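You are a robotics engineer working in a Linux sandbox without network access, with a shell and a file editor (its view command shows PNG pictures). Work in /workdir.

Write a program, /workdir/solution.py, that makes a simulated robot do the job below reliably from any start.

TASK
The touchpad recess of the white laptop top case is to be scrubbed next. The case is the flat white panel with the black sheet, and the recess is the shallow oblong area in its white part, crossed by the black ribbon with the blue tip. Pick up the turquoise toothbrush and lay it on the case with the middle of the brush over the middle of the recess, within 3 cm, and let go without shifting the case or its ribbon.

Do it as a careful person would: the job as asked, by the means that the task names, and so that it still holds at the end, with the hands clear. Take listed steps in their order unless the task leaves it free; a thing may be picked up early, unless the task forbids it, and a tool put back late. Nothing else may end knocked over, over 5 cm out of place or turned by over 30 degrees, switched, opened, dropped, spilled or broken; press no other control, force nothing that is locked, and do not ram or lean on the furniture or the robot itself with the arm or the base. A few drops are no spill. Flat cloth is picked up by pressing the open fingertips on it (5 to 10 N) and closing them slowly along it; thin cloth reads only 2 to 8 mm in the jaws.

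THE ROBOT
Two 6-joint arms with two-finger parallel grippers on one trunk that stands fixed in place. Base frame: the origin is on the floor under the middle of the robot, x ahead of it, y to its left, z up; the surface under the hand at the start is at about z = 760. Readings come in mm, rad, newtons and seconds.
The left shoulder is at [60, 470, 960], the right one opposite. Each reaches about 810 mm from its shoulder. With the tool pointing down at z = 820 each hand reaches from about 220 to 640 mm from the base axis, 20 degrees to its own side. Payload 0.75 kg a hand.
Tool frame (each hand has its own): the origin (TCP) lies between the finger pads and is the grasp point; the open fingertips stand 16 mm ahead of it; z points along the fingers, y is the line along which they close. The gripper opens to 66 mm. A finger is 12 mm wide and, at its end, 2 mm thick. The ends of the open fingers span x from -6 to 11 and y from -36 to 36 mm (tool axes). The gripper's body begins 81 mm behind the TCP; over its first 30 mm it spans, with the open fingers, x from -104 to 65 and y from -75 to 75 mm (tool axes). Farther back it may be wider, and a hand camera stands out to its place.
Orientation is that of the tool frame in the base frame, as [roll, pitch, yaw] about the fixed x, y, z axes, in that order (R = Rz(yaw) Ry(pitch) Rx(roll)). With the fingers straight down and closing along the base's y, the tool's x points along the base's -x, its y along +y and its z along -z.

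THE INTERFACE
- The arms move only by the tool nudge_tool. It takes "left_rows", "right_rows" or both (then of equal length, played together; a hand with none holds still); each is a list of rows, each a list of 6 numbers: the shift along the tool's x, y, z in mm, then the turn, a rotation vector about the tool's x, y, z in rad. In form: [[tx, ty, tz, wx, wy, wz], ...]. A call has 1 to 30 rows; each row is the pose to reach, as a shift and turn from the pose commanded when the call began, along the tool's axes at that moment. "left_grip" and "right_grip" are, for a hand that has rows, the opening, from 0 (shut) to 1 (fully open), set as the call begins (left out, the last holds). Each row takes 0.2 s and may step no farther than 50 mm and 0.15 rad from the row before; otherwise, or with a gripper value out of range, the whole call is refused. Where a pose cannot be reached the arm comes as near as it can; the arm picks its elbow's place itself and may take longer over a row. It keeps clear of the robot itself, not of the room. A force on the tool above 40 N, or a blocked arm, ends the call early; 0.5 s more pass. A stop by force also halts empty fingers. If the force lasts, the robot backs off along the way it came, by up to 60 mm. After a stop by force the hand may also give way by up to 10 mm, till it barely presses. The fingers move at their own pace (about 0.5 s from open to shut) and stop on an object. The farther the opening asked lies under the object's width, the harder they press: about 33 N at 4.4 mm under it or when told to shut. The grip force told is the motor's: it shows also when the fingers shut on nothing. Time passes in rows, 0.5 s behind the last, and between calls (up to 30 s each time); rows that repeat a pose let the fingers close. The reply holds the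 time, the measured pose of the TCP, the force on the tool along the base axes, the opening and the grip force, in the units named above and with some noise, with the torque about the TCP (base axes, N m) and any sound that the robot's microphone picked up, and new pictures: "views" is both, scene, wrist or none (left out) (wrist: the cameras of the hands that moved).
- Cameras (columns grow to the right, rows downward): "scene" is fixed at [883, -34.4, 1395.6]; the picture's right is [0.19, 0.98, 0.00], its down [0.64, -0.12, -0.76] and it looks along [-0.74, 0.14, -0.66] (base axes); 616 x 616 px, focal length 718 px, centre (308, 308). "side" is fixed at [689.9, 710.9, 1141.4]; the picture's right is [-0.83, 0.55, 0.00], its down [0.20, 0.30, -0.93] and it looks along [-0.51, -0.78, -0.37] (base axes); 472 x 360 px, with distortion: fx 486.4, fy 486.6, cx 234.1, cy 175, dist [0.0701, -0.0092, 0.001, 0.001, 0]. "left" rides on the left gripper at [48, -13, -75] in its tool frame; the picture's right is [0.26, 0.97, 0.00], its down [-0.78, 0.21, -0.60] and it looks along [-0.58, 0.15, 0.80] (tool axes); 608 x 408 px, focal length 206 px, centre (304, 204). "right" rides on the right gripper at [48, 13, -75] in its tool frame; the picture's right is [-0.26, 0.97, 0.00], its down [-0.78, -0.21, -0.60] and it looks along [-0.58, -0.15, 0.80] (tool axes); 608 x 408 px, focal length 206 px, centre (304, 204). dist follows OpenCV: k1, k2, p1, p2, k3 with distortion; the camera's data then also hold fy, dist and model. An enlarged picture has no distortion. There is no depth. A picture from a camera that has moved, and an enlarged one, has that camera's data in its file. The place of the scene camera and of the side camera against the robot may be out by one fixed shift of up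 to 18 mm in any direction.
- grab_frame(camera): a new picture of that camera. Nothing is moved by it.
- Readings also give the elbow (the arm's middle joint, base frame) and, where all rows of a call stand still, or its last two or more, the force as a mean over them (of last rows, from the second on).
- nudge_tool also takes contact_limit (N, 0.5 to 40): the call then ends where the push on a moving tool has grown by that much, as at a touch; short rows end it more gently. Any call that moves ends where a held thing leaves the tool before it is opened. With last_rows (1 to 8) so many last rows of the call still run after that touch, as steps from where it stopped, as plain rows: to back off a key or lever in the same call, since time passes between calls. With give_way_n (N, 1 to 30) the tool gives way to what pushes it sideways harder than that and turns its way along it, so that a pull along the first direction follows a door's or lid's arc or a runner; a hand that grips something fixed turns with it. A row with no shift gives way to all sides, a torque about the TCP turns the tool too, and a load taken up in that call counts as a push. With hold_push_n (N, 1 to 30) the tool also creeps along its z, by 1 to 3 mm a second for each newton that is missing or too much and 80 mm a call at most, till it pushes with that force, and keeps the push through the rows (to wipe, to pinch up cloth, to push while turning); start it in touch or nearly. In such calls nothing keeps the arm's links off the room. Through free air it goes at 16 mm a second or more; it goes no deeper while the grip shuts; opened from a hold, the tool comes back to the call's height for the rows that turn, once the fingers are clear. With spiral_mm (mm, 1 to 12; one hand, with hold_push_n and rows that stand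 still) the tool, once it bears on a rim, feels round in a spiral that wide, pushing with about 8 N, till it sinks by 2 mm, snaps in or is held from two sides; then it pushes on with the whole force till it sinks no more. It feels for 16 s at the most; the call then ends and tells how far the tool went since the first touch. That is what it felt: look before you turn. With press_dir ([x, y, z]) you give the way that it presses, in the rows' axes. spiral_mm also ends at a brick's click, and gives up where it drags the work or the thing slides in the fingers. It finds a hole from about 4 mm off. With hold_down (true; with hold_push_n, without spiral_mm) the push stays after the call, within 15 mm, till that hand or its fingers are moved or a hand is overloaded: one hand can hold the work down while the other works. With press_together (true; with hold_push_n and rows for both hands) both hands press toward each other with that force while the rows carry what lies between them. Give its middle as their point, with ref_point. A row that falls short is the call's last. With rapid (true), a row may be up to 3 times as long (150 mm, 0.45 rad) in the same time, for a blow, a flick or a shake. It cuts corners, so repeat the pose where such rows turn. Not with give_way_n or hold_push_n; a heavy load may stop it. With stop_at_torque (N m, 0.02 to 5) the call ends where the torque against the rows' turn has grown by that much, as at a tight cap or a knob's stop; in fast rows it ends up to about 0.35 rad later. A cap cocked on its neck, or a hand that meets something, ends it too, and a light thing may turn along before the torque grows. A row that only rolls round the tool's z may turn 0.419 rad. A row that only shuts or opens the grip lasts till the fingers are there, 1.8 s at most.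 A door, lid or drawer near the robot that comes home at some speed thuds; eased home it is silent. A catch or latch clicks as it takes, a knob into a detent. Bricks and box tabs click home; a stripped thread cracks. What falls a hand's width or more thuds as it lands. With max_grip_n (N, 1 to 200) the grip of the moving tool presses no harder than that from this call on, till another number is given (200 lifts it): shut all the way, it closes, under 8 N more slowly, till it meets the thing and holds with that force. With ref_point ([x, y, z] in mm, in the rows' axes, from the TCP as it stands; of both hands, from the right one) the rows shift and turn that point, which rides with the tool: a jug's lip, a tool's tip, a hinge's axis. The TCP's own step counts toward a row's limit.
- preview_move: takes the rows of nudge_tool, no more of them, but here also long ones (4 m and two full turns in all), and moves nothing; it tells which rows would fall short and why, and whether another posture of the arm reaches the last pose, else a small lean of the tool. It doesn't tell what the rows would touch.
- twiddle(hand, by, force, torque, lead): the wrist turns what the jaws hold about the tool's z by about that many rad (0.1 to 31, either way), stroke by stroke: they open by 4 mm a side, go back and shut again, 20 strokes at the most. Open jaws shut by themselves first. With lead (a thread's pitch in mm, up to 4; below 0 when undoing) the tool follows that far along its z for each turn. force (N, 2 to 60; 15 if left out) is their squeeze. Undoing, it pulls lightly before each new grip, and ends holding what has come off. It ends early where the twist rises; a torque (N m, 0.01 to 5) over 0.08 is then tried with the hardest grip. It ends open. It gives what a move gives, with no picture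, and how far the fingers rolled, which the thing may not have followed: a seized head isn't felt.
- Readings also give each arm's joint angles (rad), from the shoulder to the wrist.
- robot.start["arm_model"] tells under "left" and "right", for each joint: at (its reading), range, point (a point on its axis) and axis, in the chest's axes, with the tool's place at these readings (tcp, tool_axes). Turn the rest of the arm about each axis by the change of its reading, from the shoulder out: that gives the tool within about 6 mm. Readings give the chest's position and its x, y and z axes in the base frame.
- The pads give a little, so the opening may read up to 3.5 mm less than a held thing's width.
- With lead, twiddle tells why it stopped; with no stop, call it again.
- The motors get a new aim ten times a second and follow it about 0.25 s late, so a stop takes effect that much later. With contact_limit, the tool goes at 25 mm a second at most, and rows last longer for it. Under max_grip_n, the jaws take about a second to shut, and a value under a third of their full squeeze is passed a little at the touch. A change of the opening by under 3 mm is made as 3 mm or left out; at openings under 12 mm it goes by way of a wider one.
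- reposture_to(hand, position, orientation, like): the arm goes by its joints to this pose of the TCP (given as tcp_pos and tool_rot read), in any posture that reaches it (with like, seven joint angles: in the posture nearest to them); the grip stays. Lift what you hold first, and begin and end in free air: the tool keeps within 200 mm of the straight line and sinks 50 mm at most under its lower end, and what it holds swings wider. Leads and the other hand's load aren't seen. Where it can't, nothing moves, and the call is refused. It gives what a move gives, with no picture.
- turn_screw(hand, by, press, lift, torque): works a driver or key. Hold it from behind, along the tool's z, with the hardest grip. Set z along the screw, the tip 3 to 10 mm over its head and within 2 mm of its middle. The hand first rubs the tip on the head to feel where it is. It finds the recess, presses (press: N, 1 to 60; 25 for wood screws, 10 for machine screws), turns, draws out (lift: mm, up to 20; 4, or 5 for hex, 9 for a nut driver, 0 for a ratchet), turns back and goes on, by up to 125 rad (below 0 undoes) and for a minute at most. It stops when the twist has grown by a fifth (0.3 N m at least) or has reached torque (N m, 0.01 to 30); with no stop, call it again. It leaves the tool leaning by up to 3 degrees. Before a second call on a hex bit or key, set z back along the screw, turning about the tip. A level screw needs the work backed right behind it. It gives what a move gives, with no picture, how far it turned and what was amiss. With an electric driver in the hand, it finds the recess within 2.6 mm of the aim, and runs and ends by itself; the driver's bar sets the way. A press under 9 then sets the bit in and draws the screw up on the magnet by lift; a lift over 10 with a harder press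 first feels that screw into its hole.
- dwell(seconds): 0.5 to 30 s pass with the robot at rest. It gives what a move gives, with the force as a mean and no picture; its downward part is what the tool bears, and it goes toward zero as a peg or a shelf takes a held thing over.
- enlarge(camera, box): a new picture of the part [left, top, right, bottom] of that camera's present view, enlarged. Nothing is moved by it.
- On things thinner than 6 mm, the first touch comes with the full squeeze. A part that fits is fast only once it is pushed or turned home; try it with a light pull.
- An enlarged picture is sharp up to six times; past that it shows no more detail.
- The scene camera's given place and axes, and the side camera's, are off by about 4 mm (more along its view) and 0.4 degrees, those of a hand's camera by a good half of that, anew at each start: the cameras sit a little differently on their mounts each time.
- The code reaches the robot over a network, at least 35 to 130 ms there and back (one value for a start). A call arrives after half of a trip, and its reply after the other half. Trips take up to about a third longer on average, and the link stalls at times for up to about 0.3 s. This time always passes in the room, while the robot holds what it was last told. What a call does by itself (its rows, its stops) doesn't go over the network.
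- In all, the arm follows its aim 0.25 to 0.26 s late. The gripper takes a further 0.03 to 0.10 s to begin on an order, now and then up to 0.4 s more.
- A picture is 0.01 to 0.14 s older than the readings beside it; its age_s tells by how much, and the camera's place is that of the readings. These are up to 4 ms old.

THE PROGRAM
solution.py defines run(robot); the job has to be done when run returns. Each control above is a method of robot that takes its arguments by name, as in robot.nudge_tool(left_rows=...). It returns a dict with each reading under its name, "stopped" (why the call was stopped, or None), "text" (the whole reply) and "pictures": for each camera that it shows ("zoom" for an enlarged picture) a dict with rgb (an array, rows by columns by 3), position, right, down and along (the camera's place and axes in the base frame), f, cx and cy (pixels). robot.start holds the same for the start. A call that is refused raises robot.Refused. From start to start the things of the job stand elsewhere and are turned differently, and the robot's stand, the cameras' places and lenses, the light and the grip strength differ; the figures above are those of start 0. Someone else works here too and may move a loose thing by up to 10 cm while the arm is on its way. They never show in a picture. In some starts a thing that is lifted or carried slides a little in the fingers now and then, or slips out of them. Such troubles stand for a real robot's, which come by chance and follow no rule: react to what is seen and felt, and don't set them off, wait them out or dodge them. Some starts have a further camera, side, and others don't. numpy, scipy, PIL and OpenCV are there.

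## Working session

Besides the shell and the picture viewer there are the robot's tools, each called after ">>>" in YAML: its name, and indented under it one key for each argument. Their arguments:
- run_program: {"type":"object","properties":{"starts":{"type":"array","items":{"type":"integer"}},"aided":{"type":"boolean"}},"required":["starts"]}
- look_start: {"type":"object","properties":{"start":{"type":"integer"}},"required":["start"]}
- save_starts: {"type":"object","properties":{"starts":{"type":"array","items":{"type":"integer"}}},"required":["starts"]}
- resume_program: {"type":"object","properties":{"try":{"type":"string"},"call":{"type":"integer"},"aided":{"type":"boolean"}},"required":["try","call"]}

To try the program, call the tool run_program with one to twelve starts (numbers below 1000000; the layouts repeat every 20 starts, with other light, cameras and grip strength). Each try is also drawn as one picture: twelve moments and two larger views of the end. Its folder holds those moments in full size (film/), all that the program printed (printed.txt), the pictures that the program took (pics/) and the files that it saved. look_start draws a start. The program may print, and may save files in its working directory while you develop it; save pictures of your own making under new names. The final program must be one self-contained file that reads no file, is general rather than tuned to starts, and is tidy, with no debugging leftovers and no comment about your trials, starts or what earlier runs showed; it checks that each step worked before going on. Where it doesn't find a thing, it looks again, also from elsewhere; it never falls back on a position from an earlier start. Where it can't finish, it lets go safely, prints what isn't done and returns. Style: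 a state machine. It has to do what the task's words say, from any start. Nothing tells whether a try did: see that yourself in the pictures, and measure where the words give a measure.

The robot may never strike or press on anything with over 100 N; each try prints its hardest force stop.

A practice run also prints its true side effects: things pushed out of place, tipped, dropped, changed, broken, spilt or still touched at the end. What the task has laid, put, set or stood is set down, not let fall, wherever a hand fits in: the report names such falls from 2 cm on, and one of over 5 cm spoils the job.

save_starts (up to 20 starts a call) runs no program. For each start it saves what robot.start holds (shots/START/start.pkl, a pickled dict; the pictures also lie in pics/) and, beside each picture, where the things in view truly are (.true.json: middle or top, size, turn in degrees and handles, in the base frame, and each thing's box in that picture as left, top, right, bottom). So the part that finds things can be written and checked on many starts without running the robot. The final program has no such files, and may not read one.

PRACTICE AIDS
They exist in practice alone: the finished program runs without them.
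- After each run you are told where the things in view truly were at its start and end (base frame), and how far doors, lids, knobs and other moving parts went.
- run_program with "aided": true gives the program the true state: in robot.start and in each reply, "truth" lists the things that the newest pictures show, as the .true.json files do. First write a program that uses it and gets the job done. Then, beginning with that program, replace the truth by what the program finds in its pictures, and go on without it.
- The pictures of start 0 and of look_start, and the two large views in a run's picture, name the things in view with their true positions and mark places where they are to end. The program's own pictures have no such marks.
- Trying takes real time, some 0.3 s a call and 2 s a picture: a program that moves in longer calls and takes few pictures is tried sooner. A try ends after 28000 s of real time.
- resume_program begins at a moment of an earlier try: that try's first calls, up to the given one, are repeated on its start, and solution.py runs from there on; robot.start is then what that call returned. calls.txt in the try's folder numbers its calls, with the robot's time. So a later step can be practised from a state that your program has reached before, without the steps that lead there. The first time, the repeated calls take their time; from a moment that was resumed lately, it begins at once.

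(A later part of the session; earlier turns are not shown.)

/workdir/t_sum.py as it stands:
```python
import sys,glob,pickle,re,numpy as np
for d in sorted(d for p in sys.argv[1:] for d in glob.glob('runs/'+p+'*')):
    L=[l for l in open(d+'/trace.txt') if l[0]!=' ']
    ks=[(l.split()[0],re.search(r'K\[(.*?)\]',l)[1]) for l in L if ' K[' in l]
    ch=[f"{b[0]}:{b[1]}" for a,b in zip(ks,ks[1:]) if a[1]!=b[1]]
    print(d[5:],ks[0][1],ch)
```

>>> run_program:
  starts: [45,46,47,48,49,50,51,52,53,54,55,57]
  aided: true

```text
start 45: the program ran to its end; ended at 144 s after 124 calls; force stops 0; side effects: none; picture: runs/014_start45/film.png
truly, at the start (base frame, mm): old toothbrush middle [456.0, 141.0, 768.0], turned -90.0 degrees; touchpad recess top [448.0, -121.0, 767.0], turned -90.0 degrees; keyboard ribbon middle [431.0, -116.0, 769.0], its own corners [[380.0, -104.0, 766.0], [380.0, -128.0, 766.0], [483.0, -128.0, 768.0], [483.0, -104.0, 768.0]], 100% lying open; laptop top case middle [496.0, -99.0, 767.0], turned -90.0 degrees; laptop fan middle [599.0, -348.0, 772.0], turned to -0.0 degrees (shut 0.0, open 360.0); hard drive middle [654.0, -382.0, 778.0], turned -78.0 degrees; opened laptop middle [617.0, -443.0, 769.0], turned -100.0 degrees; touchpad bracket middle [648.0, 102.0, 762.0], turned -94.0 degrees; red precision screwdriver middle [741.0, -171.0, 769.0], turned 86.0 degrees
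truly, at the end (base frame, mm): old toothbrush middle [450.0, -117.0, 774.0], turned -90.0 degrees; touchpad recess top [447.0, -121.0, 767.0], turned -90.0 degrees; keyboard ribbon middle [431.0, -116.0, 768.0], its own corners [[380.0, -104.0, 768.0], [380.0, -128.0, 768.0], [482.0, -128.0, 768.0], [482.0, -104.0, 768.0]], 100% lying open; laptop top case middle [495.0, -99.0, 767.0], turned -90.0 degrees; laptop fan middle [599.0, -348.0, 772.0], turned to -0.0 degrees (shut 0.0, open 360.0); opened laptop middle [617.0, -443.0, 769.0], turned -100.0 degrees; hard drive middle [654.0, -382.0, 778.0], turned -78.0 degrees
truly, parts that move: laptop fan turns from 0 (shut) to 360 (open) degrees: -0 at the start, -0 to -0 on the way, -0 at the end; second tower drawer slides from 0 (shut) to 95 (open) mm: 56 at the start, 56 to 56 on the way, 56 at the end; third tower drawer slides from 0 (shut) to 95 (open) mm: 0 at the start, 0 to 0 on the way, 0 at the end; fourth tower drawer slides from 0 (shut) to 95 (open) mm: 0 at the start, 0 to 0 on the way, 0 at the end; bottom tower drawer slides from 0 (shut) to 95 (open) mm: 0 at the start, 0 to 0 on the way, 0 at the end
Trying again: the toothbrush is not where it was.
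The brush's middle lies 5 mm from the middle of the recess.
The brush's middle lies 4 mm from the middle of the recess.
Done: the toothbrush lies over the touchpad recess, and the hands are clear.

start 46: the program ran to its end; ended at 200 s after 197 calls; force stops 0; side effects: none; picture: runs/014_start46/film.png
truly, at the start (base frame, mm): old toothbrush middle [313.0, 150.0, 768.0], turned -90.0 degrees; touchpad recess top [398.0, -121.0, 767.0], turned -90.0 degrees; keyboard ribbon middle [381.0, -116.0, 769.0], its own corners [[330.0, -104.0, 766.0], [330.0, -128.0, 766.0], [433.0, -128.0, 768.0], [433.0, -104.0, 768.0]], 100% lying open; laptop top case middle [446.0, -99.0, 767.0], turned -90.0 degrees; touchpad bracket middle [598.0, 102.0, 762.0], turned -94.0 degrees; screw tray middle [663.0, 310.0, 776.0], turned -109.0 degrees; memory module middle [790.0, 270.0, 868.0], turned -93.0 degrees; pink pry tool middle [769.0, 245.0, 774.0], turned -90.0 degrees; hard drive middle [604.0, -382.0, 778.0], turned -78.0 degrees
truly, at the end (base frame, mm): old toothbrush middle [403.0, -128.0, 773.0], turned -89.0 degrees; touchpad recess top [398.0, -123.0, 767.0], turned -90.0 degrees; keyboard ribbon middle [381.0, -118.0, 768.0], its own corners [[330.0, -106.0, 767.0], [330.0, -130.0, 767.0], [433.0, -130.0, 768.0], [433.0, -106.0, 768.0]], 100% lying open; laptop top case middle [445.0, -101.0, 767.0], turned -90.0 degrees; laptop fan middle [549.0, -348.0, 772.0], turned to -0.0 degrees (shut 0.0, open 360.0); opened laptop middle [567.0, -443.0, 769.0], turned -100.0 degrees; hard drive middle [604.0, -382.0, 778.0], turned -78.0 degrees; touchpad bracket middle [598.0, 102.0, 762.0], turned -94.0 degrees
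truly, parts that move: laptop fan turns from 0 (shut) to 360 (open) degrees: -0 at the start, -0 to -0 on the way, -0 at the end
The left hand was stopped: stopped in row 7 (left hand): the held thing left the tool; the commanded pose is now the measured one
Trying again: the toothbrush slipped out of the fingers.
The left hand was stopped: stopped in row 8 (left hand): the held thing left the tool; the commanded pose is now the measured one
Trying again: the toothbrush slipped out of the fingers.
The left hand was stopped: stopped in row 7 (left hand): the held thing left the tool; the commanded pose is now the measured one
Trying again: the toothbrush slipped out of the fingers.
Trying again: the toothbrush has sagged in the fingers.
The brush's middle lies 12 mm from the middle of the recess.
The brush's middle lies 12 mm from the middle of the recess.
Done: the toothbrush lies over the touchpad recess, and the hands are clear.

start 47: the program ran to its end; ended at 128 s after 121 calls; force stops 0; side effects: none; picture: runs/014_start47/film.png
truly, at the start (base frame, mm): old toothbrush middle [356.0, 262.0, 768.0], turned -90.0 degrees; touchpad recess top [398.0, -121.0, 767.0], turned -90.0 degrees; keyboard ribbon middle [381.0, -116.0, 769.0], its own corners [[330.0, -104.0, 766.0], [330.0, -128.0, 766.0], [433.0, -128.0, 768.0], [433.0, -104.0, 768.0]], 100% lying open; laptop top case middle [446.0, -99.0, 767.0], turned -90.0 degrees; touchpad bracket middle [598.0, 102.0, 762.0], turned -94.0 degrees; laptop fan middle [549.0, -348.0, 772.0], turned to -0.0 degrees (shut 0.0, open 360.0); screw tray middle [663.0, 310.0, 776.0], turned -109.0 degrees; red precision screwdriver middle [691.0, -171.0, 769.0], turned 86.0 degrees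; hard drive middle [604.0, -382.0, 778.0], turned -78.0 degrees
truly, at the end (base frame, mm): old toothbrush middle [400.0, -122.0, 774.0], turned -90.0 degrees; touchpad recess top [398.0, -121.0, 767.0], turned -90.0 degrees; keyboard ribbon middle [382.0, -116.0, 768.0], its own corners [[330.0, -104.0, 768.0], [330.0, -128.0, 768.0], [433.0, -128.0, 768.0], [433.0, -104.0, 768.0]], 100% lying open; laptop top case middle [446.0, -98.0, 767.0], turned -90.0 degrees; laptop fan middle [549.0, -348.0, 772.0], turned to -0.0 degrees (shut 0.0, open 360.0); opened laptop middle [567.0, -443.0, 769.0], turned -100.0 degrees; hard drive middle [604.0, -382.0, 778.0], turned -78.0 degrees; touchpad bracket middle [598.0, 102.0, 762.0], turned -94.0 degrees; screw tray middle [663.0, 310.0, 776.0], turned -109.0 degrees
truly, parts that move: laptop fan turns from 0 (shut) to 360 (open) degrees: -0 at the start, -0 to -0 on the way, -0 at the end; third tower drawer slides from 0 (shut) to 95 (open) mm: 0 at the start, 0 to 0 on the way, 0 at the end
Trying again: the toothbrush is not where it was.
The brush's middle lies 2 mm from the middle of the recess.
The brush's middle lies 2 mm from the middle of the recess.
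Done: the toothbrush lies over the touchpad recess, and the hands are clear.

start 48: the program ran to its end; ended at 129 s after 114 calls; force stops 0; side effects: none; picture: runs/014_start48/film.png
truly, at the start (base frame, mm): old toothbrush middle [343.0, 208.0, 768.0], turned -90.0 degrees; touchpad recess top [448.0, -71.0, 767.0], turned -90.0 degrees; keyboard ribbon middle [431.0, -66.0, 769.0], its own corners [[380.0, -54.0, 766.0], [380.0, -78.0, 766.0], [483.0, -78.0, 768.0], [483.0, -54.0, 768.0]], 100% lying open; laptop top case middle [496.0, -49.0, 767.0], turned -90.0 degrees; laptop fan middle [599.0, -298.0, 772.0], turned to -0.0 degrees (shut 0.0, open 360.0); touchpad bracket middle [648.0, 152.0, 762.0], turned -94.0 degrees; hard drive middle [654.0, -332.0, 778.0], turned -78.0 degrees; screw tray middle [713.0, 360.0, 776.0], turned -109.0 degrees; opened laptop middle [617.0, -393.0, 769.0], turned -100.0 degrees; vibration motor middle [736.0, 314.0, 767.0], turned -177.0 degrees; red precision screwdriver middle [741.0, -121.0, 769.0], turned 86.0 degrees; steel fixing tab middle [749.0, 300.0, 765.0], turned -30.0 degrees; orange precision screwdriver middle [759.0, -176.0, 768.0], turned 99.0 degrees; yellow warning plate middle [750.0, 343.0, 765.0], turned -132.0 degrees; buzzer disc middle [754.0, 316.0, 765.0], turned -91.0 degrees; woven work mat middle [773.0, 0.0, 761.0], turned -92.0 degrees
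truly, at the end (base frame, mm): old toothbrush middle [452.0, -71.0, 774.0], turned -89.0 degrees; touchpad recess top [448.0, -71.0, 767.0], turned -90.0 degrees; keyboard ribbon middle [431.0, -66.0, 768.0], its own corners [[380.0, -54.0, 768.0], [380.0, -78.0, 768.0], [482.0, -78.0, 768.0], [482.0, -54.0, 768.0]], 100% lying open; laptop fan middle [599.0, -298.0, 772.0], turned to -0.0 degrees (shut 0.0, open 360.0); laptop top case middle [495.0, -49.0, 767.0], turned -90.0 degrees; opened laptop middle [617.0, -393.0, 769.0], turned -100.0 degrees; hard drive middle [654.0, -332.0, 778.0], turned -78.0 degrees
truly, parts that move: laptop fan turns from 0 (shut) to 360 (open) degrees: -0 at the start, -0 to -0 on the way, -0 at the end
The brush's middle lies 4 mm from the middle of the recess.
The brush's middle lies 4 mm from the middle of the recess.
Done: the toothbrush lies over the touchpad recess, and the hands are clear.

start 49: the program ran to its end; ended at 156 s after 143 calls; force stops 0; side effects: none; picture: runs/014_start49/film.png
truly, at the start (base frame, mm): old toothbrush middle [369.0, 119.0, 768.0], turned -90.0 degrees; touchpad recess top [398.0, -171.0, 767.0], turned -90.0 degrees; keyboard ribbon middle [381.0, -166.0, 769.0], its own corners [[330.0, -154.0, 766.0], [330.0, -178.0, 766.0], [433.0, -178.0, 768.0], [433.0, -154.0, 768.0]], 100% lying open; laptop top case middle [446.0, -149.0, 767.0], turned -90.0 degrees; laptop fan middle [549.0, -398.0, 772.0], turned to -0.0 degrees (shut 0.0, open 360.0); touchpad bracket middle [598.0, 52.0, 762.0], turned -94.0 degrees; red precision screwdriver middle [691.0, -221.0, 769.0], turned 86.0 degrees; woven work mat middle [723.0, -100.0, 761.0], turned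 -92.0 degrees; hard drive middle [604.0, -432.0, 778.0], turned -78.0 degrees; orange precision screwdriver middle [709.0, -276.0, 768.0], turned 99.0 degrees; opened laptop middle [567.0, -493.0, 769.0], turned -100.0 degrees; screw tray middle [663.0, 260.0, 776.0], turned -109.0 degrees
truly, at the end (base frame, mm): old toothbrush middle [401.0, -169.0, 774.0], turned -90.0 degrees; touchpad recess top [398.0, -171.0, 767.0], turned -90.0 degrees; keyboard ribbon middle [382.0, -166.0, 768.0], its own corners [[330.0, -154.0, 768.0], [330.0, -178.0, 768.0], [433.0, -177.0, 768.0], [433.0, -153.0, 768.0]], 100% lying open; laptop top case middle [446.0, -148.0, 767.0], turned -90.0 degrees; laptop fan middle [549.0, -398.0, 772.0], turned to -0.0 degrees (shut 0.0, open 360.0); opened laptop middle [567.0, -493.0, 769.0], turned -100.0 degrees; hard drive middle [604.0, -432.0, 778.0], turned -78.0 degrees
truly, parts that move: laptop fan turns from 0 (shut) to 360 (open) degrees: -0 at the start, -0 to -0 on the way, -0 at the end; second tower drawer slides from 0 (shut) to 95 (open) mm: 56 at the start, 56 to 56 on the way, 56 at the end; bottom tower drawer slides from 0 (shut) to 95 (open) mm: 0 at the start, 0 to 0 on the way, 0 at the end
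The left hand was stopped: stopped in row 11 (left hand): the held thing left the tool; the commanded pose is now the measured one
Trying again: the toothbrush slipped out of the fingers.
The brush's middle lies 4 mm from the middle of the recess.
The brush's middle lies 4 mm from the middle of the recess.
Done: the toothbrush lies over the touchpad recess, and the hands are clear.

start 50: the program ran to its end; ended at 126 s after 114 calls; force stops 0; side effects: none; picture: runs/014_start50/film.png
truly, at the start (base frame, mm): old toothbrush middle [388.0, 264.0, 768.0], turned -90.0 degrees; touchpad recess top [398.0, -121.0, 767.0], turned -90.0 degrees; keyboard ribbon middle [381.0, -116.0, 769.0], its own corners [[330.0, -104.0, 766.0], [330.0, -128.0, 766.0], [433.0, -128.0, 768.0], [433.0, -104.0, 768.0]], 100% lying open; laptop top case middle [446.0, -99.0, 767.0], turned -90.0 degrees; touchpad bracket middle [598.0, 102.0, 762.0], turned -94.0 degrees; screw tray middle [663.0, 310.0, 776.0], turned -109.0 degrees
truly, at the end (base frame, mm): old toothbrush middle [401.0, -121.0, 774.0], turned -89.0 degrees; touchpad recess top [398.0, -121.0, 767.0], turned -90.0 degrees; keyboard ribbon middle [382.0, -116.0, 768.0], its own corners [[330.0, -104.0, 768.0], [330.0, -128.0, 768.0], [433.0, -128.0, 768.0], [433.0, -104.0, 768.0]], 100% lying open; laptop top case middle [446.0, -98.0, 767.0], turned -90.0 degrees; laptop fan middle [549.0, -348.0, 772.0], turned to -0.0 degrees (shut 0.0, open 360.0); opened laptop middle [567.0, -443.0, 769.0], turned -100.0 degrees; hard drive middle [604.0, -382.0, 778.0], turned -78.0 degrees; touchpad bracket middle [598.0, 102.0, 762.0], turned -94.0 degrees
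truly, parts that move: third tower drawer slides from 0 (shut) to 95 (open) mm: 0 at the start, 0 to 0 on the way, 0 at the end; fourth tower drawer slides from 0 (shut) to 95 (open) mm: 0 at the start, 0 to 0 on the way, 0 at the end; bottom tower drawer slides from 0 (shut) to 95 (open) mm: 0 at the start, 0 to 0 on the way, 0 at the end; second tower drawer slides from 0 (shut) to 95 (open) mm: 56 at the start, 56 to 56 on the way, 56 at the end; top tower drawer slides from 0 (shut) to 95 (open) mm: 0 at the start, 0 to 0 on the way, 0 at the end; laptop fan turns from 0 (shut) to 360 (open) degrees: -0 at the start, -0 to -0 on the way, -0 at the end
The brush's middle lies 2 mm from the middle of the recess.
The brush's middle lies 2 mm from the middle of the recess.
Done: the toothbrush lies over the touchpad recess, and the hands are clear.

start 51: the program ran to its end; ended at 128 s after 112 calls; force stops 0; side effects: none; picture: runs/014_start51/film.png
truly, at the start (base frame, mm): old toothbrush middle [364.0, 227.0, 768.0], turned -90.0 degrees; touchpad recess top [398.0, -121.0, 767.0], turned -90.0 degrees; keyboard ribbon middle [381.0, -116.0, 769.0], its own corners [[330.0, -104.0, 766.0], [330.0, -128.0, 766.0], [433.0, -128.0, 768.0], [433.0, -104.0, 768.0]], 100% lying open; laptop top case middle [446.0, -99.0, 767.0], turned -90.0 degrees; touchpad bracket middle [598.0, 102.0, 762.0], turned -94.0 degrees; screw tray middle [663.0, 310.0, 776.0], turned -109.0 degrees; laptop fan middle [549.0, -348.0, 772.0], turned to -0.0 degrees (shut 0.0, open 360.0); woven work mat middle [723.0, -50.0, 761.0], turned -92.0 degrees; red precision screwdriver middle [691.0, -171.0, 769.0], turned 86.0 degrees; coin cell middle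 [691.0, 373.0, 766.0], turned -90.0 degrees
truly, at the end (base frame, mm): old toothbrush middle [402.0, -116.0, 774.0], turned -89.0 degrees; touchpad recess top [398.0, -121.0, 767.0], turned -90.0 degrees; keyboard ribbon middle [382.0, -116.0, 768.0], its own corners [[330.0, -104.0, 767.0], [330.0, -128.0, 768.0], [433.0, -127.0, 768.0], [433.0, -103.0, 768.0]], 100% lying open; laptop top case middle [446.0, -98.0, 767.0], turned -90.0 degrees; laptop fan middle [549.0, -348.0, 772.0], turned to -0.0 degrees (shut 0.0, open 360.0); opened laptop middle [567.0, -443.0, 769.0], turned -100.0 degrees; hard drive middle [604.0, -382.0, 778.0], turned -78.0 degrees
truly, parts that move: laptop fan turns from 0 (shut) to 360 (open) degrees: -0 at the start, -0 to -0 on the way, -0 at the end; laptop lid turns from 0 (shut) to 130 (open) degrees: 108.5 at the start, 108.5 to 108.5 on the way, 108.5 at the end
The brush's middle lies 6 mm from the middle of the recess.
The brush's middle lies 6 mm from the middle of the recess.
Done: the toothbrush lies over the touchpad recess, and the hands are clear.

start 52: the program ran to its end; ended at 121 s after 112 calls; force stops 0; side effects: none; picture: runs/014_start52/film.png
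truly, at the start (base frame, mm): old toothbrush middle [340.0, 265.0, 768.0], turned -90.0 degrees; touchpad recess top [398.0, -121.0, 767.0], turned -90.0 degrees; keyboard ribbon middle [381.0, -116.0, 769.0], its own corners [[330.0, -104.0, 766.0], [330.0, -128.0, 766.0], [433.0, -128.0, 768.0], [433.0, -104.0, 768.0]], 100% lying open; laptop top case middle [446.0, -99.0, 767.0], turned -90.0 degrees; screw tray middle [663.0, 310.0, 776.0], turned -109.0 degrees; touchpad bracket middle [598.0, 102.0, 762.0], turned -94.0 degrees; coin cell middle [691.0, 373.0, 766.0], turned -90.0 degrees; yellow warning plate middle [700.0, 292.0, 765.0], turned -132.0 degrees; buzzer disc middle [704.0, 266.0, 765.0], turned -91.0 degrees; memory module middle [790.0, 270.0, 868.0], turned -93.0 degrees; top tower drawer middle [815.0, 265.0, 967.0], slid to 0.0 (shut 0.0, open 95.0); fourth tower drawer middle [815.0, 263.0, 920.0], slid to 0.0 (shut 0.0, open 95.0); microfibre cloth middle [568.0, 618.0, 763.0], its own corners [[479.0, 700.0, 763.0], [486.0, 534.0, 763.0], [652.0, 538.0, 763.0], [646.0, 704.0, 763.0]], 100% lying open; memory module middle [815.0, 270.0, 915.0], turned -85.0 degrees; antistatic wrap middle [822.0, 231.0, 993.0], its own corners [[770.0, 320.0, 1005.0], [733.0, 187.0, 961.0], [872.0, 169.0, 933.0], [908.0, 293.0, 995.0]], 70% lying open; drawer tower middle [815.0, 262.0, 881.0], turned -90.0 degrees
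truly, at the end (base frame, mm): old toothbrush middle [402.0, -118.0, 774.0], turned -89.0 degrees; touchpad recess top [398.0, -121.0, 767.0], turned -90.0 degrees; keyboard ribbon middle [382.0, -116.0, 768.0], its own corners [[330.0, -104.0, 768.0], [330.0, -128.0, 768.0], [433.0, -128.0, 768.0], [433.0, -104.0, 768.0]], 100% lying open; laptop top case middle [446.0, -99.0, 767.0], turned -90.0 degrees; laptop fan middle [549.0, -348.0, 772.0], turned to -0.0 degrees (shut 0.0, open 360.0); opened laptop middle [567.0, -443.0, 769.0], turned -100.0 degrees; hard drive middle [604.0, -382.0, 778.0], turned -78.0 degrees
truly, parts that move: top tower drawer slides from 0 (shut) to 95 (open) mm: 0 at the start, 0 to 0 on the way, 0 at the end; fourth tower drawer slides from 0 (shut) to 95 (open) mm: 0 at the start, 0 to 0 on the way, 0 at the end; laptop fan turns from 0 (shut) to 360 (open) degrees: -0 at the start, -0 to -0 on the way, -0 at the end
The brush's middle lies 5 mm from the middle of the recess.
The brush's middle lies 5 mm from the middle of the recess.
Done: the toothbrush lies over the touchpad recess, and the hands are clear.

start 53: the program ran to its end; ended at 85 s after 76 calls; force stops 0; side effects: none; picture: runs/014_start53/film.png
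truly, at the start (base frame, mm): old toothbrush middle [288.0, 94.0, 768.0], turned -90.0 degrees; touchpad recess top [398.0, -121.0, 767.0], turned -90.0 degrees; keyboard ribbon middle [381.0, -116.0, 769.0], its own corners [[330.0, -104.0, 766.0], [330.0, -128.0, 766.0], [433.0, -128.0, 768.0], [433.0, -104.0, 768.0]], 100% lying open; touchpad bracket middle [598.0, 102.0, 762.0], turned -94.0 degrees; laptop top case middle [446.0, -99.0, 767.0], turned -90.0 degrees; screw tray middle [663.0, 310.0, 776.0], turned -109.0 degrees; buzzer disc middle [704.0, 266.0, 765.0], turned -91.0 degrees; yellow warning plate middle [700.0, 292.0, 765.0], turned -132.0 degrees; laptop fan middle [549.0, -348.0, 772.0], turned to -0.0 degrees (shut 0.0, open 360.0); woven work mat middle [723.0, -50.0, 761.0], turned -92.0 degrees; memory module middle [790.0, 270.0, 868.0], turned -93.0 degrees; pink pry tool middle [769.0, 245.0, 774.0], turned -90.0 degrees; antistatic wrap middle [822.0, 231.0, 993.0], its own corners [[770.0, 320.0, 1005.0], [733.0, 187.0, 961.0], [872.0, 169.0, 933.0], [908.0, 293.0, 995.0]], 70% lying open; desoldering pump middle [814.0, 189.0, 840.0], turned -167.0 degrees; top tower drawer middle [815.0, 265.0, 967.0], slid to 0.0 (shut 0.0, open 95.0); fourth tower drawer middle [815.0, 263.0, 920.0], slid to 0.0 (shut 0.0, open 95.0)
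truly, at the end (base frame, mm): old toothbrush middle [399.0, -122.0, 774.0], turned -89.0 degrees; touchpad recess top [396.0, -121.0, 767.0], turned -90.0 degrees; keyboard ribbon middle [379.0, -116.0, 768.0], its own corners [[328.0, -104.0, 768.0], [328.0, -128.0, 768.0], [431.0, -128.0, 768.0], [431.0, -104.0, 768.0]], 100% lying open; laptop top case middle [443.0, -99.0, 767.0], turned -90.0 degrees; laptop fan middle [549.0, -348.0, 772.0], turned to -0.0 degrees (shut 0.0, open 360.0); opened laptop middle [567.0, -443.0, 769.0], turned -100.0 degrees; hard drive middle [604.0, -382.0, 778.0], turned -78.0 degrees; touchpad bracket middle [598.0, 102.0, 762.0], turned -94.0 degrees; screw tray middle [663.0, 310.0, 776.0], turned -109.0 degrees
truly, parts that move: laptop fan turns from 0 (shut) to 360 (open) degrees: -0 at the start, -0 to -0 on the way, -0 at the end; top tower drawer slides from 0 (shut) to 95 (open) mm: 0 at the start, 0 to 0 on the way, 0 at the end; fourth tower drawer slides from 0 (shut) to 95 (open) mm: 0 at the start, 0 to 0 on the way, 0 at the end; laptop lid turns from 0 (shut) to 130 (open) degrees: 108.5 at the start, 108.5 to 108.5 on the way, 108.5 at the end
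Trying again: the toothbrush is not where it was.
The brush's middle lies 4 mm from the middle of the recess.
The brush's middle lies 2 mm from the middle of the recess.
Done: the toothbrush lies over the touchpad recess, and the hands are clear.

start 54: the program ran to its end; ended at 118 s after 109 calls; force stops 0; side effects: none; picture: runs/014_start54/film.png
truly, at the start (base frame, mm): old toothbrush middle [308.0, 159.0, 768.0], turned -90.0 degrees; touchpad recess top [398.0, -171.0, 767.0], turned -90.0 degrees; keyboard ribbon middle [381.0, -166.0, 769.0], its own corners [[330.0, -154.0, 766.0], [330.0, -178.0, 766.0], [433.0, -178.0, 768.0], [433.0, -154.0, 768.0]], 100% lying open; laptop top case middle [446.0, -149.0, 767.0], turned -90.0 degrees; laptop fan middle [549.0, -398.0, 772.0], turned to -0.0 degrees (shut 0.0, open 360.0); hard drive middle [604.0, -432.0, 778.0], turned -78.0 degrees; touchpad bracket middle [598.0, 52.0, 762.0], turned -94.0 degrees; red precision screwdriver middle [691.0, -221.0, 769.0], turned 86.0 degrees; opened laptop middle [567.0, -493.0, 769.0], turned -100.0 degrees; orange precision screwdriver middle [709.0, -276.0, 768.0], turned 99.0 degrees; woven work mat middle [723.0, -100.0, 761.0], turned -92.0 degrees
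truly, at the end (base frame, mm): old toothbrush middle [399.0, -170.0, 774.0], turned -89.0 degrees; touchpad recess top [398.0, -171.0, 767.0], turned -90.0 degrees; keyboard ribbon middle [381.0, -166.0, 768.0], its own corners [[330.0, -154.0, 768.0], [330.0, -178.0, 768.0], [433.0, -178.0, 768.0], [433.0, -154.0, 768.0]], 100% lying open; laptop top case middle [446.0, -149.0, 767.0], turned -90.0 degrees; laptop fan middle [549.0, -398.0, 772.0], turned to -0.0 degrees (shut 0.0, open 360.0); opened laptop middle [567.0, -493.0, 769.0], turned -100.0 degrees; hard drive middle [604.0, -432.0, 778.0], turned -78.0 degrees
truly, parts that move: laptop fan turns from 0 (shut) to 360 (open) degrees: -0 at the start, -0 to -0 on the way, -0 at the end
The brush's middle lies 1 mm from the middle of the recess.
The brush's middle lies 0 mm from the middle of the recess.
Done: the toothbrush lies over the touchpad recess, and the hands are clear.

start 55: the program ran to its end; ended at 136 s after 124 calls; force stops 0; side effects: none; picture: runs/014_start55/film.png
truly, at the start (base frame, mm): old toothbrush middle [404.0, 302.0, 768.0], turned -90.0 degrees; touchpad recess top [448.0, -71.0, 767.0], turned -90.0 degrees; keyboard ribbon middle [431.0, -66.0, 769.0], its own corners [[380.0, -54.0, 766.0], [380.0, -78.0, 766.0], [483.0, -78.0, 768.0], [483.0, -54.0, 768.0]], 100% lying open; laptop top case middle [496.0, -49.0, 767.0], turned -90.0 degrees; screw tray middle [713.0, 360.0, 776.0], turned -109.0 degrees; touchpad bracket middle [648.0, 152.0, 762.0], turned -94.0 degrees; yellow warning plate middle [750.0, 343.0, 765.0], turned -132.0 degrees; buzzer disc middle [754.0, 316.0, 765.0], turned -91.0 degrees; coin cell middle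 [741.0, 423.0, 766.0], turned -90.0 degrees; memory module middle [840.0, 320.0, 868.0], turned -93.0 degrees; top tower drawer middle [865.0, 315.0, 967.0], slid to 0.0 (shut 0.0, open 95.0); fourth tower drawer middle [865.0, 313.0, 920.0], slid to 0.0 (shut 0.0, open 95.0); memory module middle [865.0, 320.0, 915.0], turned -85.0 degrees; drawer tower middle [865.0, 312.0, 881.0], turned -90.0 degrees; antistatic wrap middle [872.0, 282.0, 993.0], its own corners [[820.0, 371.0, 1005.0], [783.0, 237.0, 961.0], [922.0, 219.0, 933.0], [958.0, 344.0, 995.0]], 70% lying open; pink pry tool middle [819.0, 295.0, 774.0], turned -90.0 degrees
truly, at the end (base frame, mm): old toothbrush middle [451.0, -68.0, 774.0], turned -89.0 degrees; touchpad recess top [448.0, -71.0, 767.0], turned -90.0 degrees; keyboard ribbon middle [432.0, -66.0, 768.0], its own corners [[380.0, -54.0, 768.0], [380.0, -78.0, 768.0], [483.0, -78.0, 768.0], [483.0, -54.0, 768.0]], 100% lying open; laptop fan middle [599.0, -298.0, 772.0], turned to -0.0 degrees (shut 0.0, open 360.0); laptop top case middle [496.0, -48.0, 767.0], turned -90.0 degrees; opened laptop middle [617.0, -393.0, 769.0], turned -100.0 degrees; hard drive middle [654.0, -332.0, 778.0], turned -78.0 degrees
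truly, parts that move: top tower drawer slides from 0 (shut) to 95 (open) mm: 0 at the start, 0 to 0 on the way, 0 at the end; fourth tower drawer slides from 0 (shut) to 95 (open) mm: 0 at the start, 0 to 0 on the way, 0 at the end; third tower drawer slides from 0 (shut) to 95 (open) mm: 0 at the start, 0 to 0 on the way, 0 at the end; laptop fan turns from 0 (shut) to 360 (open) degrees: -0 at the start, -0 to -0 on the way, -0 at the end
Trying again: the toothbrush is not where it was.
The brush's middle lies 4 mm from the middle of the recess.
The brush's middle lies 5 mm from the middle of the recess.
Done: the toothbrush lies over the touchpad recess, and the hands are clear.

start 57: the program ran to its end; ended at 127 s after 115 calls; force stops 0; side effects: none; picture: runs/014_start57/film.png
truly, at the start (base frame, mm): old toothbrush middle [329.0, 158.0, 768.0], turned -90.0 degrees; touchpad recess top [448.0, -171.0, 767.0], turned -90.0 degrees; keyboard ribbon middle [431.0, -166.0, 769.0], its own corners [[380.0, -154.0, 766.0], [380.0, -178.0, 766.0], [483.0, -178.0, 768.0], [483.0, -154.0, 768.0]], 100% lying open; laptop top case middle [496.0, -149.0, 767.0], turned -90.0 degrees; touchpad bracket middle [648.0, 52.0, 762.0], turned -94.0 degrees; screw tray middle [713.0, 260.0, 776.0], turned -109.0 degrees
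truly, at the end (base frame, mm): old toothbrush middle [452.0, -172.0, 774.0], turned -89.0 degrees; touchpad recess top [448.0, -171.0, 767.0], turned -90.0 degrees; keyboard ribbon middle [432.0, -166.0, 768.0], its own corners [[380.0, -154.0, 767.0], [380.0, -178.0, 768.0], [483.0, -178.0, 768.0], [483.0, -154.0, 768.0]], 100% lying open; laptop top case middle [496.0, -149.0, 767.0], turned -90.0 degrees; laptop fan middle [599.0, -398.0, 772.0], turned to -0.0 degrees (shut 0.0, open 360.0); opened laptop middle [617.0, -493.0, 769.0], turned -100.0 degrees
truly, parts that move: laptop fan turns from 0 (shut) to 360 (open) degrees: -0 at the start, -0 to -0 on the way, -0 at the end
The brush's middle lies 5 mm from the middle of the recess.
The brush's middle lies 4 mm from the middle of the recess.
Done: the toothbrush lies over the touchpad recess, and the hands are clear.
```

```bash
cd /workdir && ls && cat build.sh && wc -l src/*.py && python3 t_sum.py 014 2>&1 | tail -40
```

```text
build.sh
calib.py
lst.py
m1.py
mont.py
ov.py
pics
proto.py
runs
shots
show.py
solution.py
src
start0
t_aside.py
t_brush.py
t_case.py
t_held.py
t_lag.py
t_log.py
t_pics.py
t_start.py
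t_sum.py
t_tilt.py
t_view.py
util.py
#!/bin/bash
cd /workdir
if [ "$1" = final ]; then cat src/vision.py src/motion.py | grep -v 'view.debug' > solution.py; else cat src/vision.py src/motion.py src/dev.py $1 > solution.py; fi
python3 -c "import solution"
   52 src/dev.py
   19 src/inject.py
  666 src/motion.py
  293 src/vision.py
 1030 total
014_start45 496, -99 ['RELEASE>WITHDRAW:495, -99']
014_start46 446, -99 ['LOWER>RELEASE:445, -101']
014_start47 446, -99 ['LOWER>RELEASE:446, -98']
014_start48 496, -49 ['LOWER>RELEASE:496, -48', 'RELEASE>WITHDRAW:495, -49']
014_start49 446, -149 ['LOWER>RELEASE:446, -148']
014_start50 446, -99 ['LOWER>RELEASE:446, -98']
014_start51 446, -99 ['LOWER>RELEASE:446, -98']
014_start52 446, -99 []
014_start53 446, -99 ['RELEASE>WITHDRAW:443, -99']
014_start54 446, -149 []
014_start55 496, -49 ['LOWER>RELEASE:496, -48']
014_start57 496, -149 []
```

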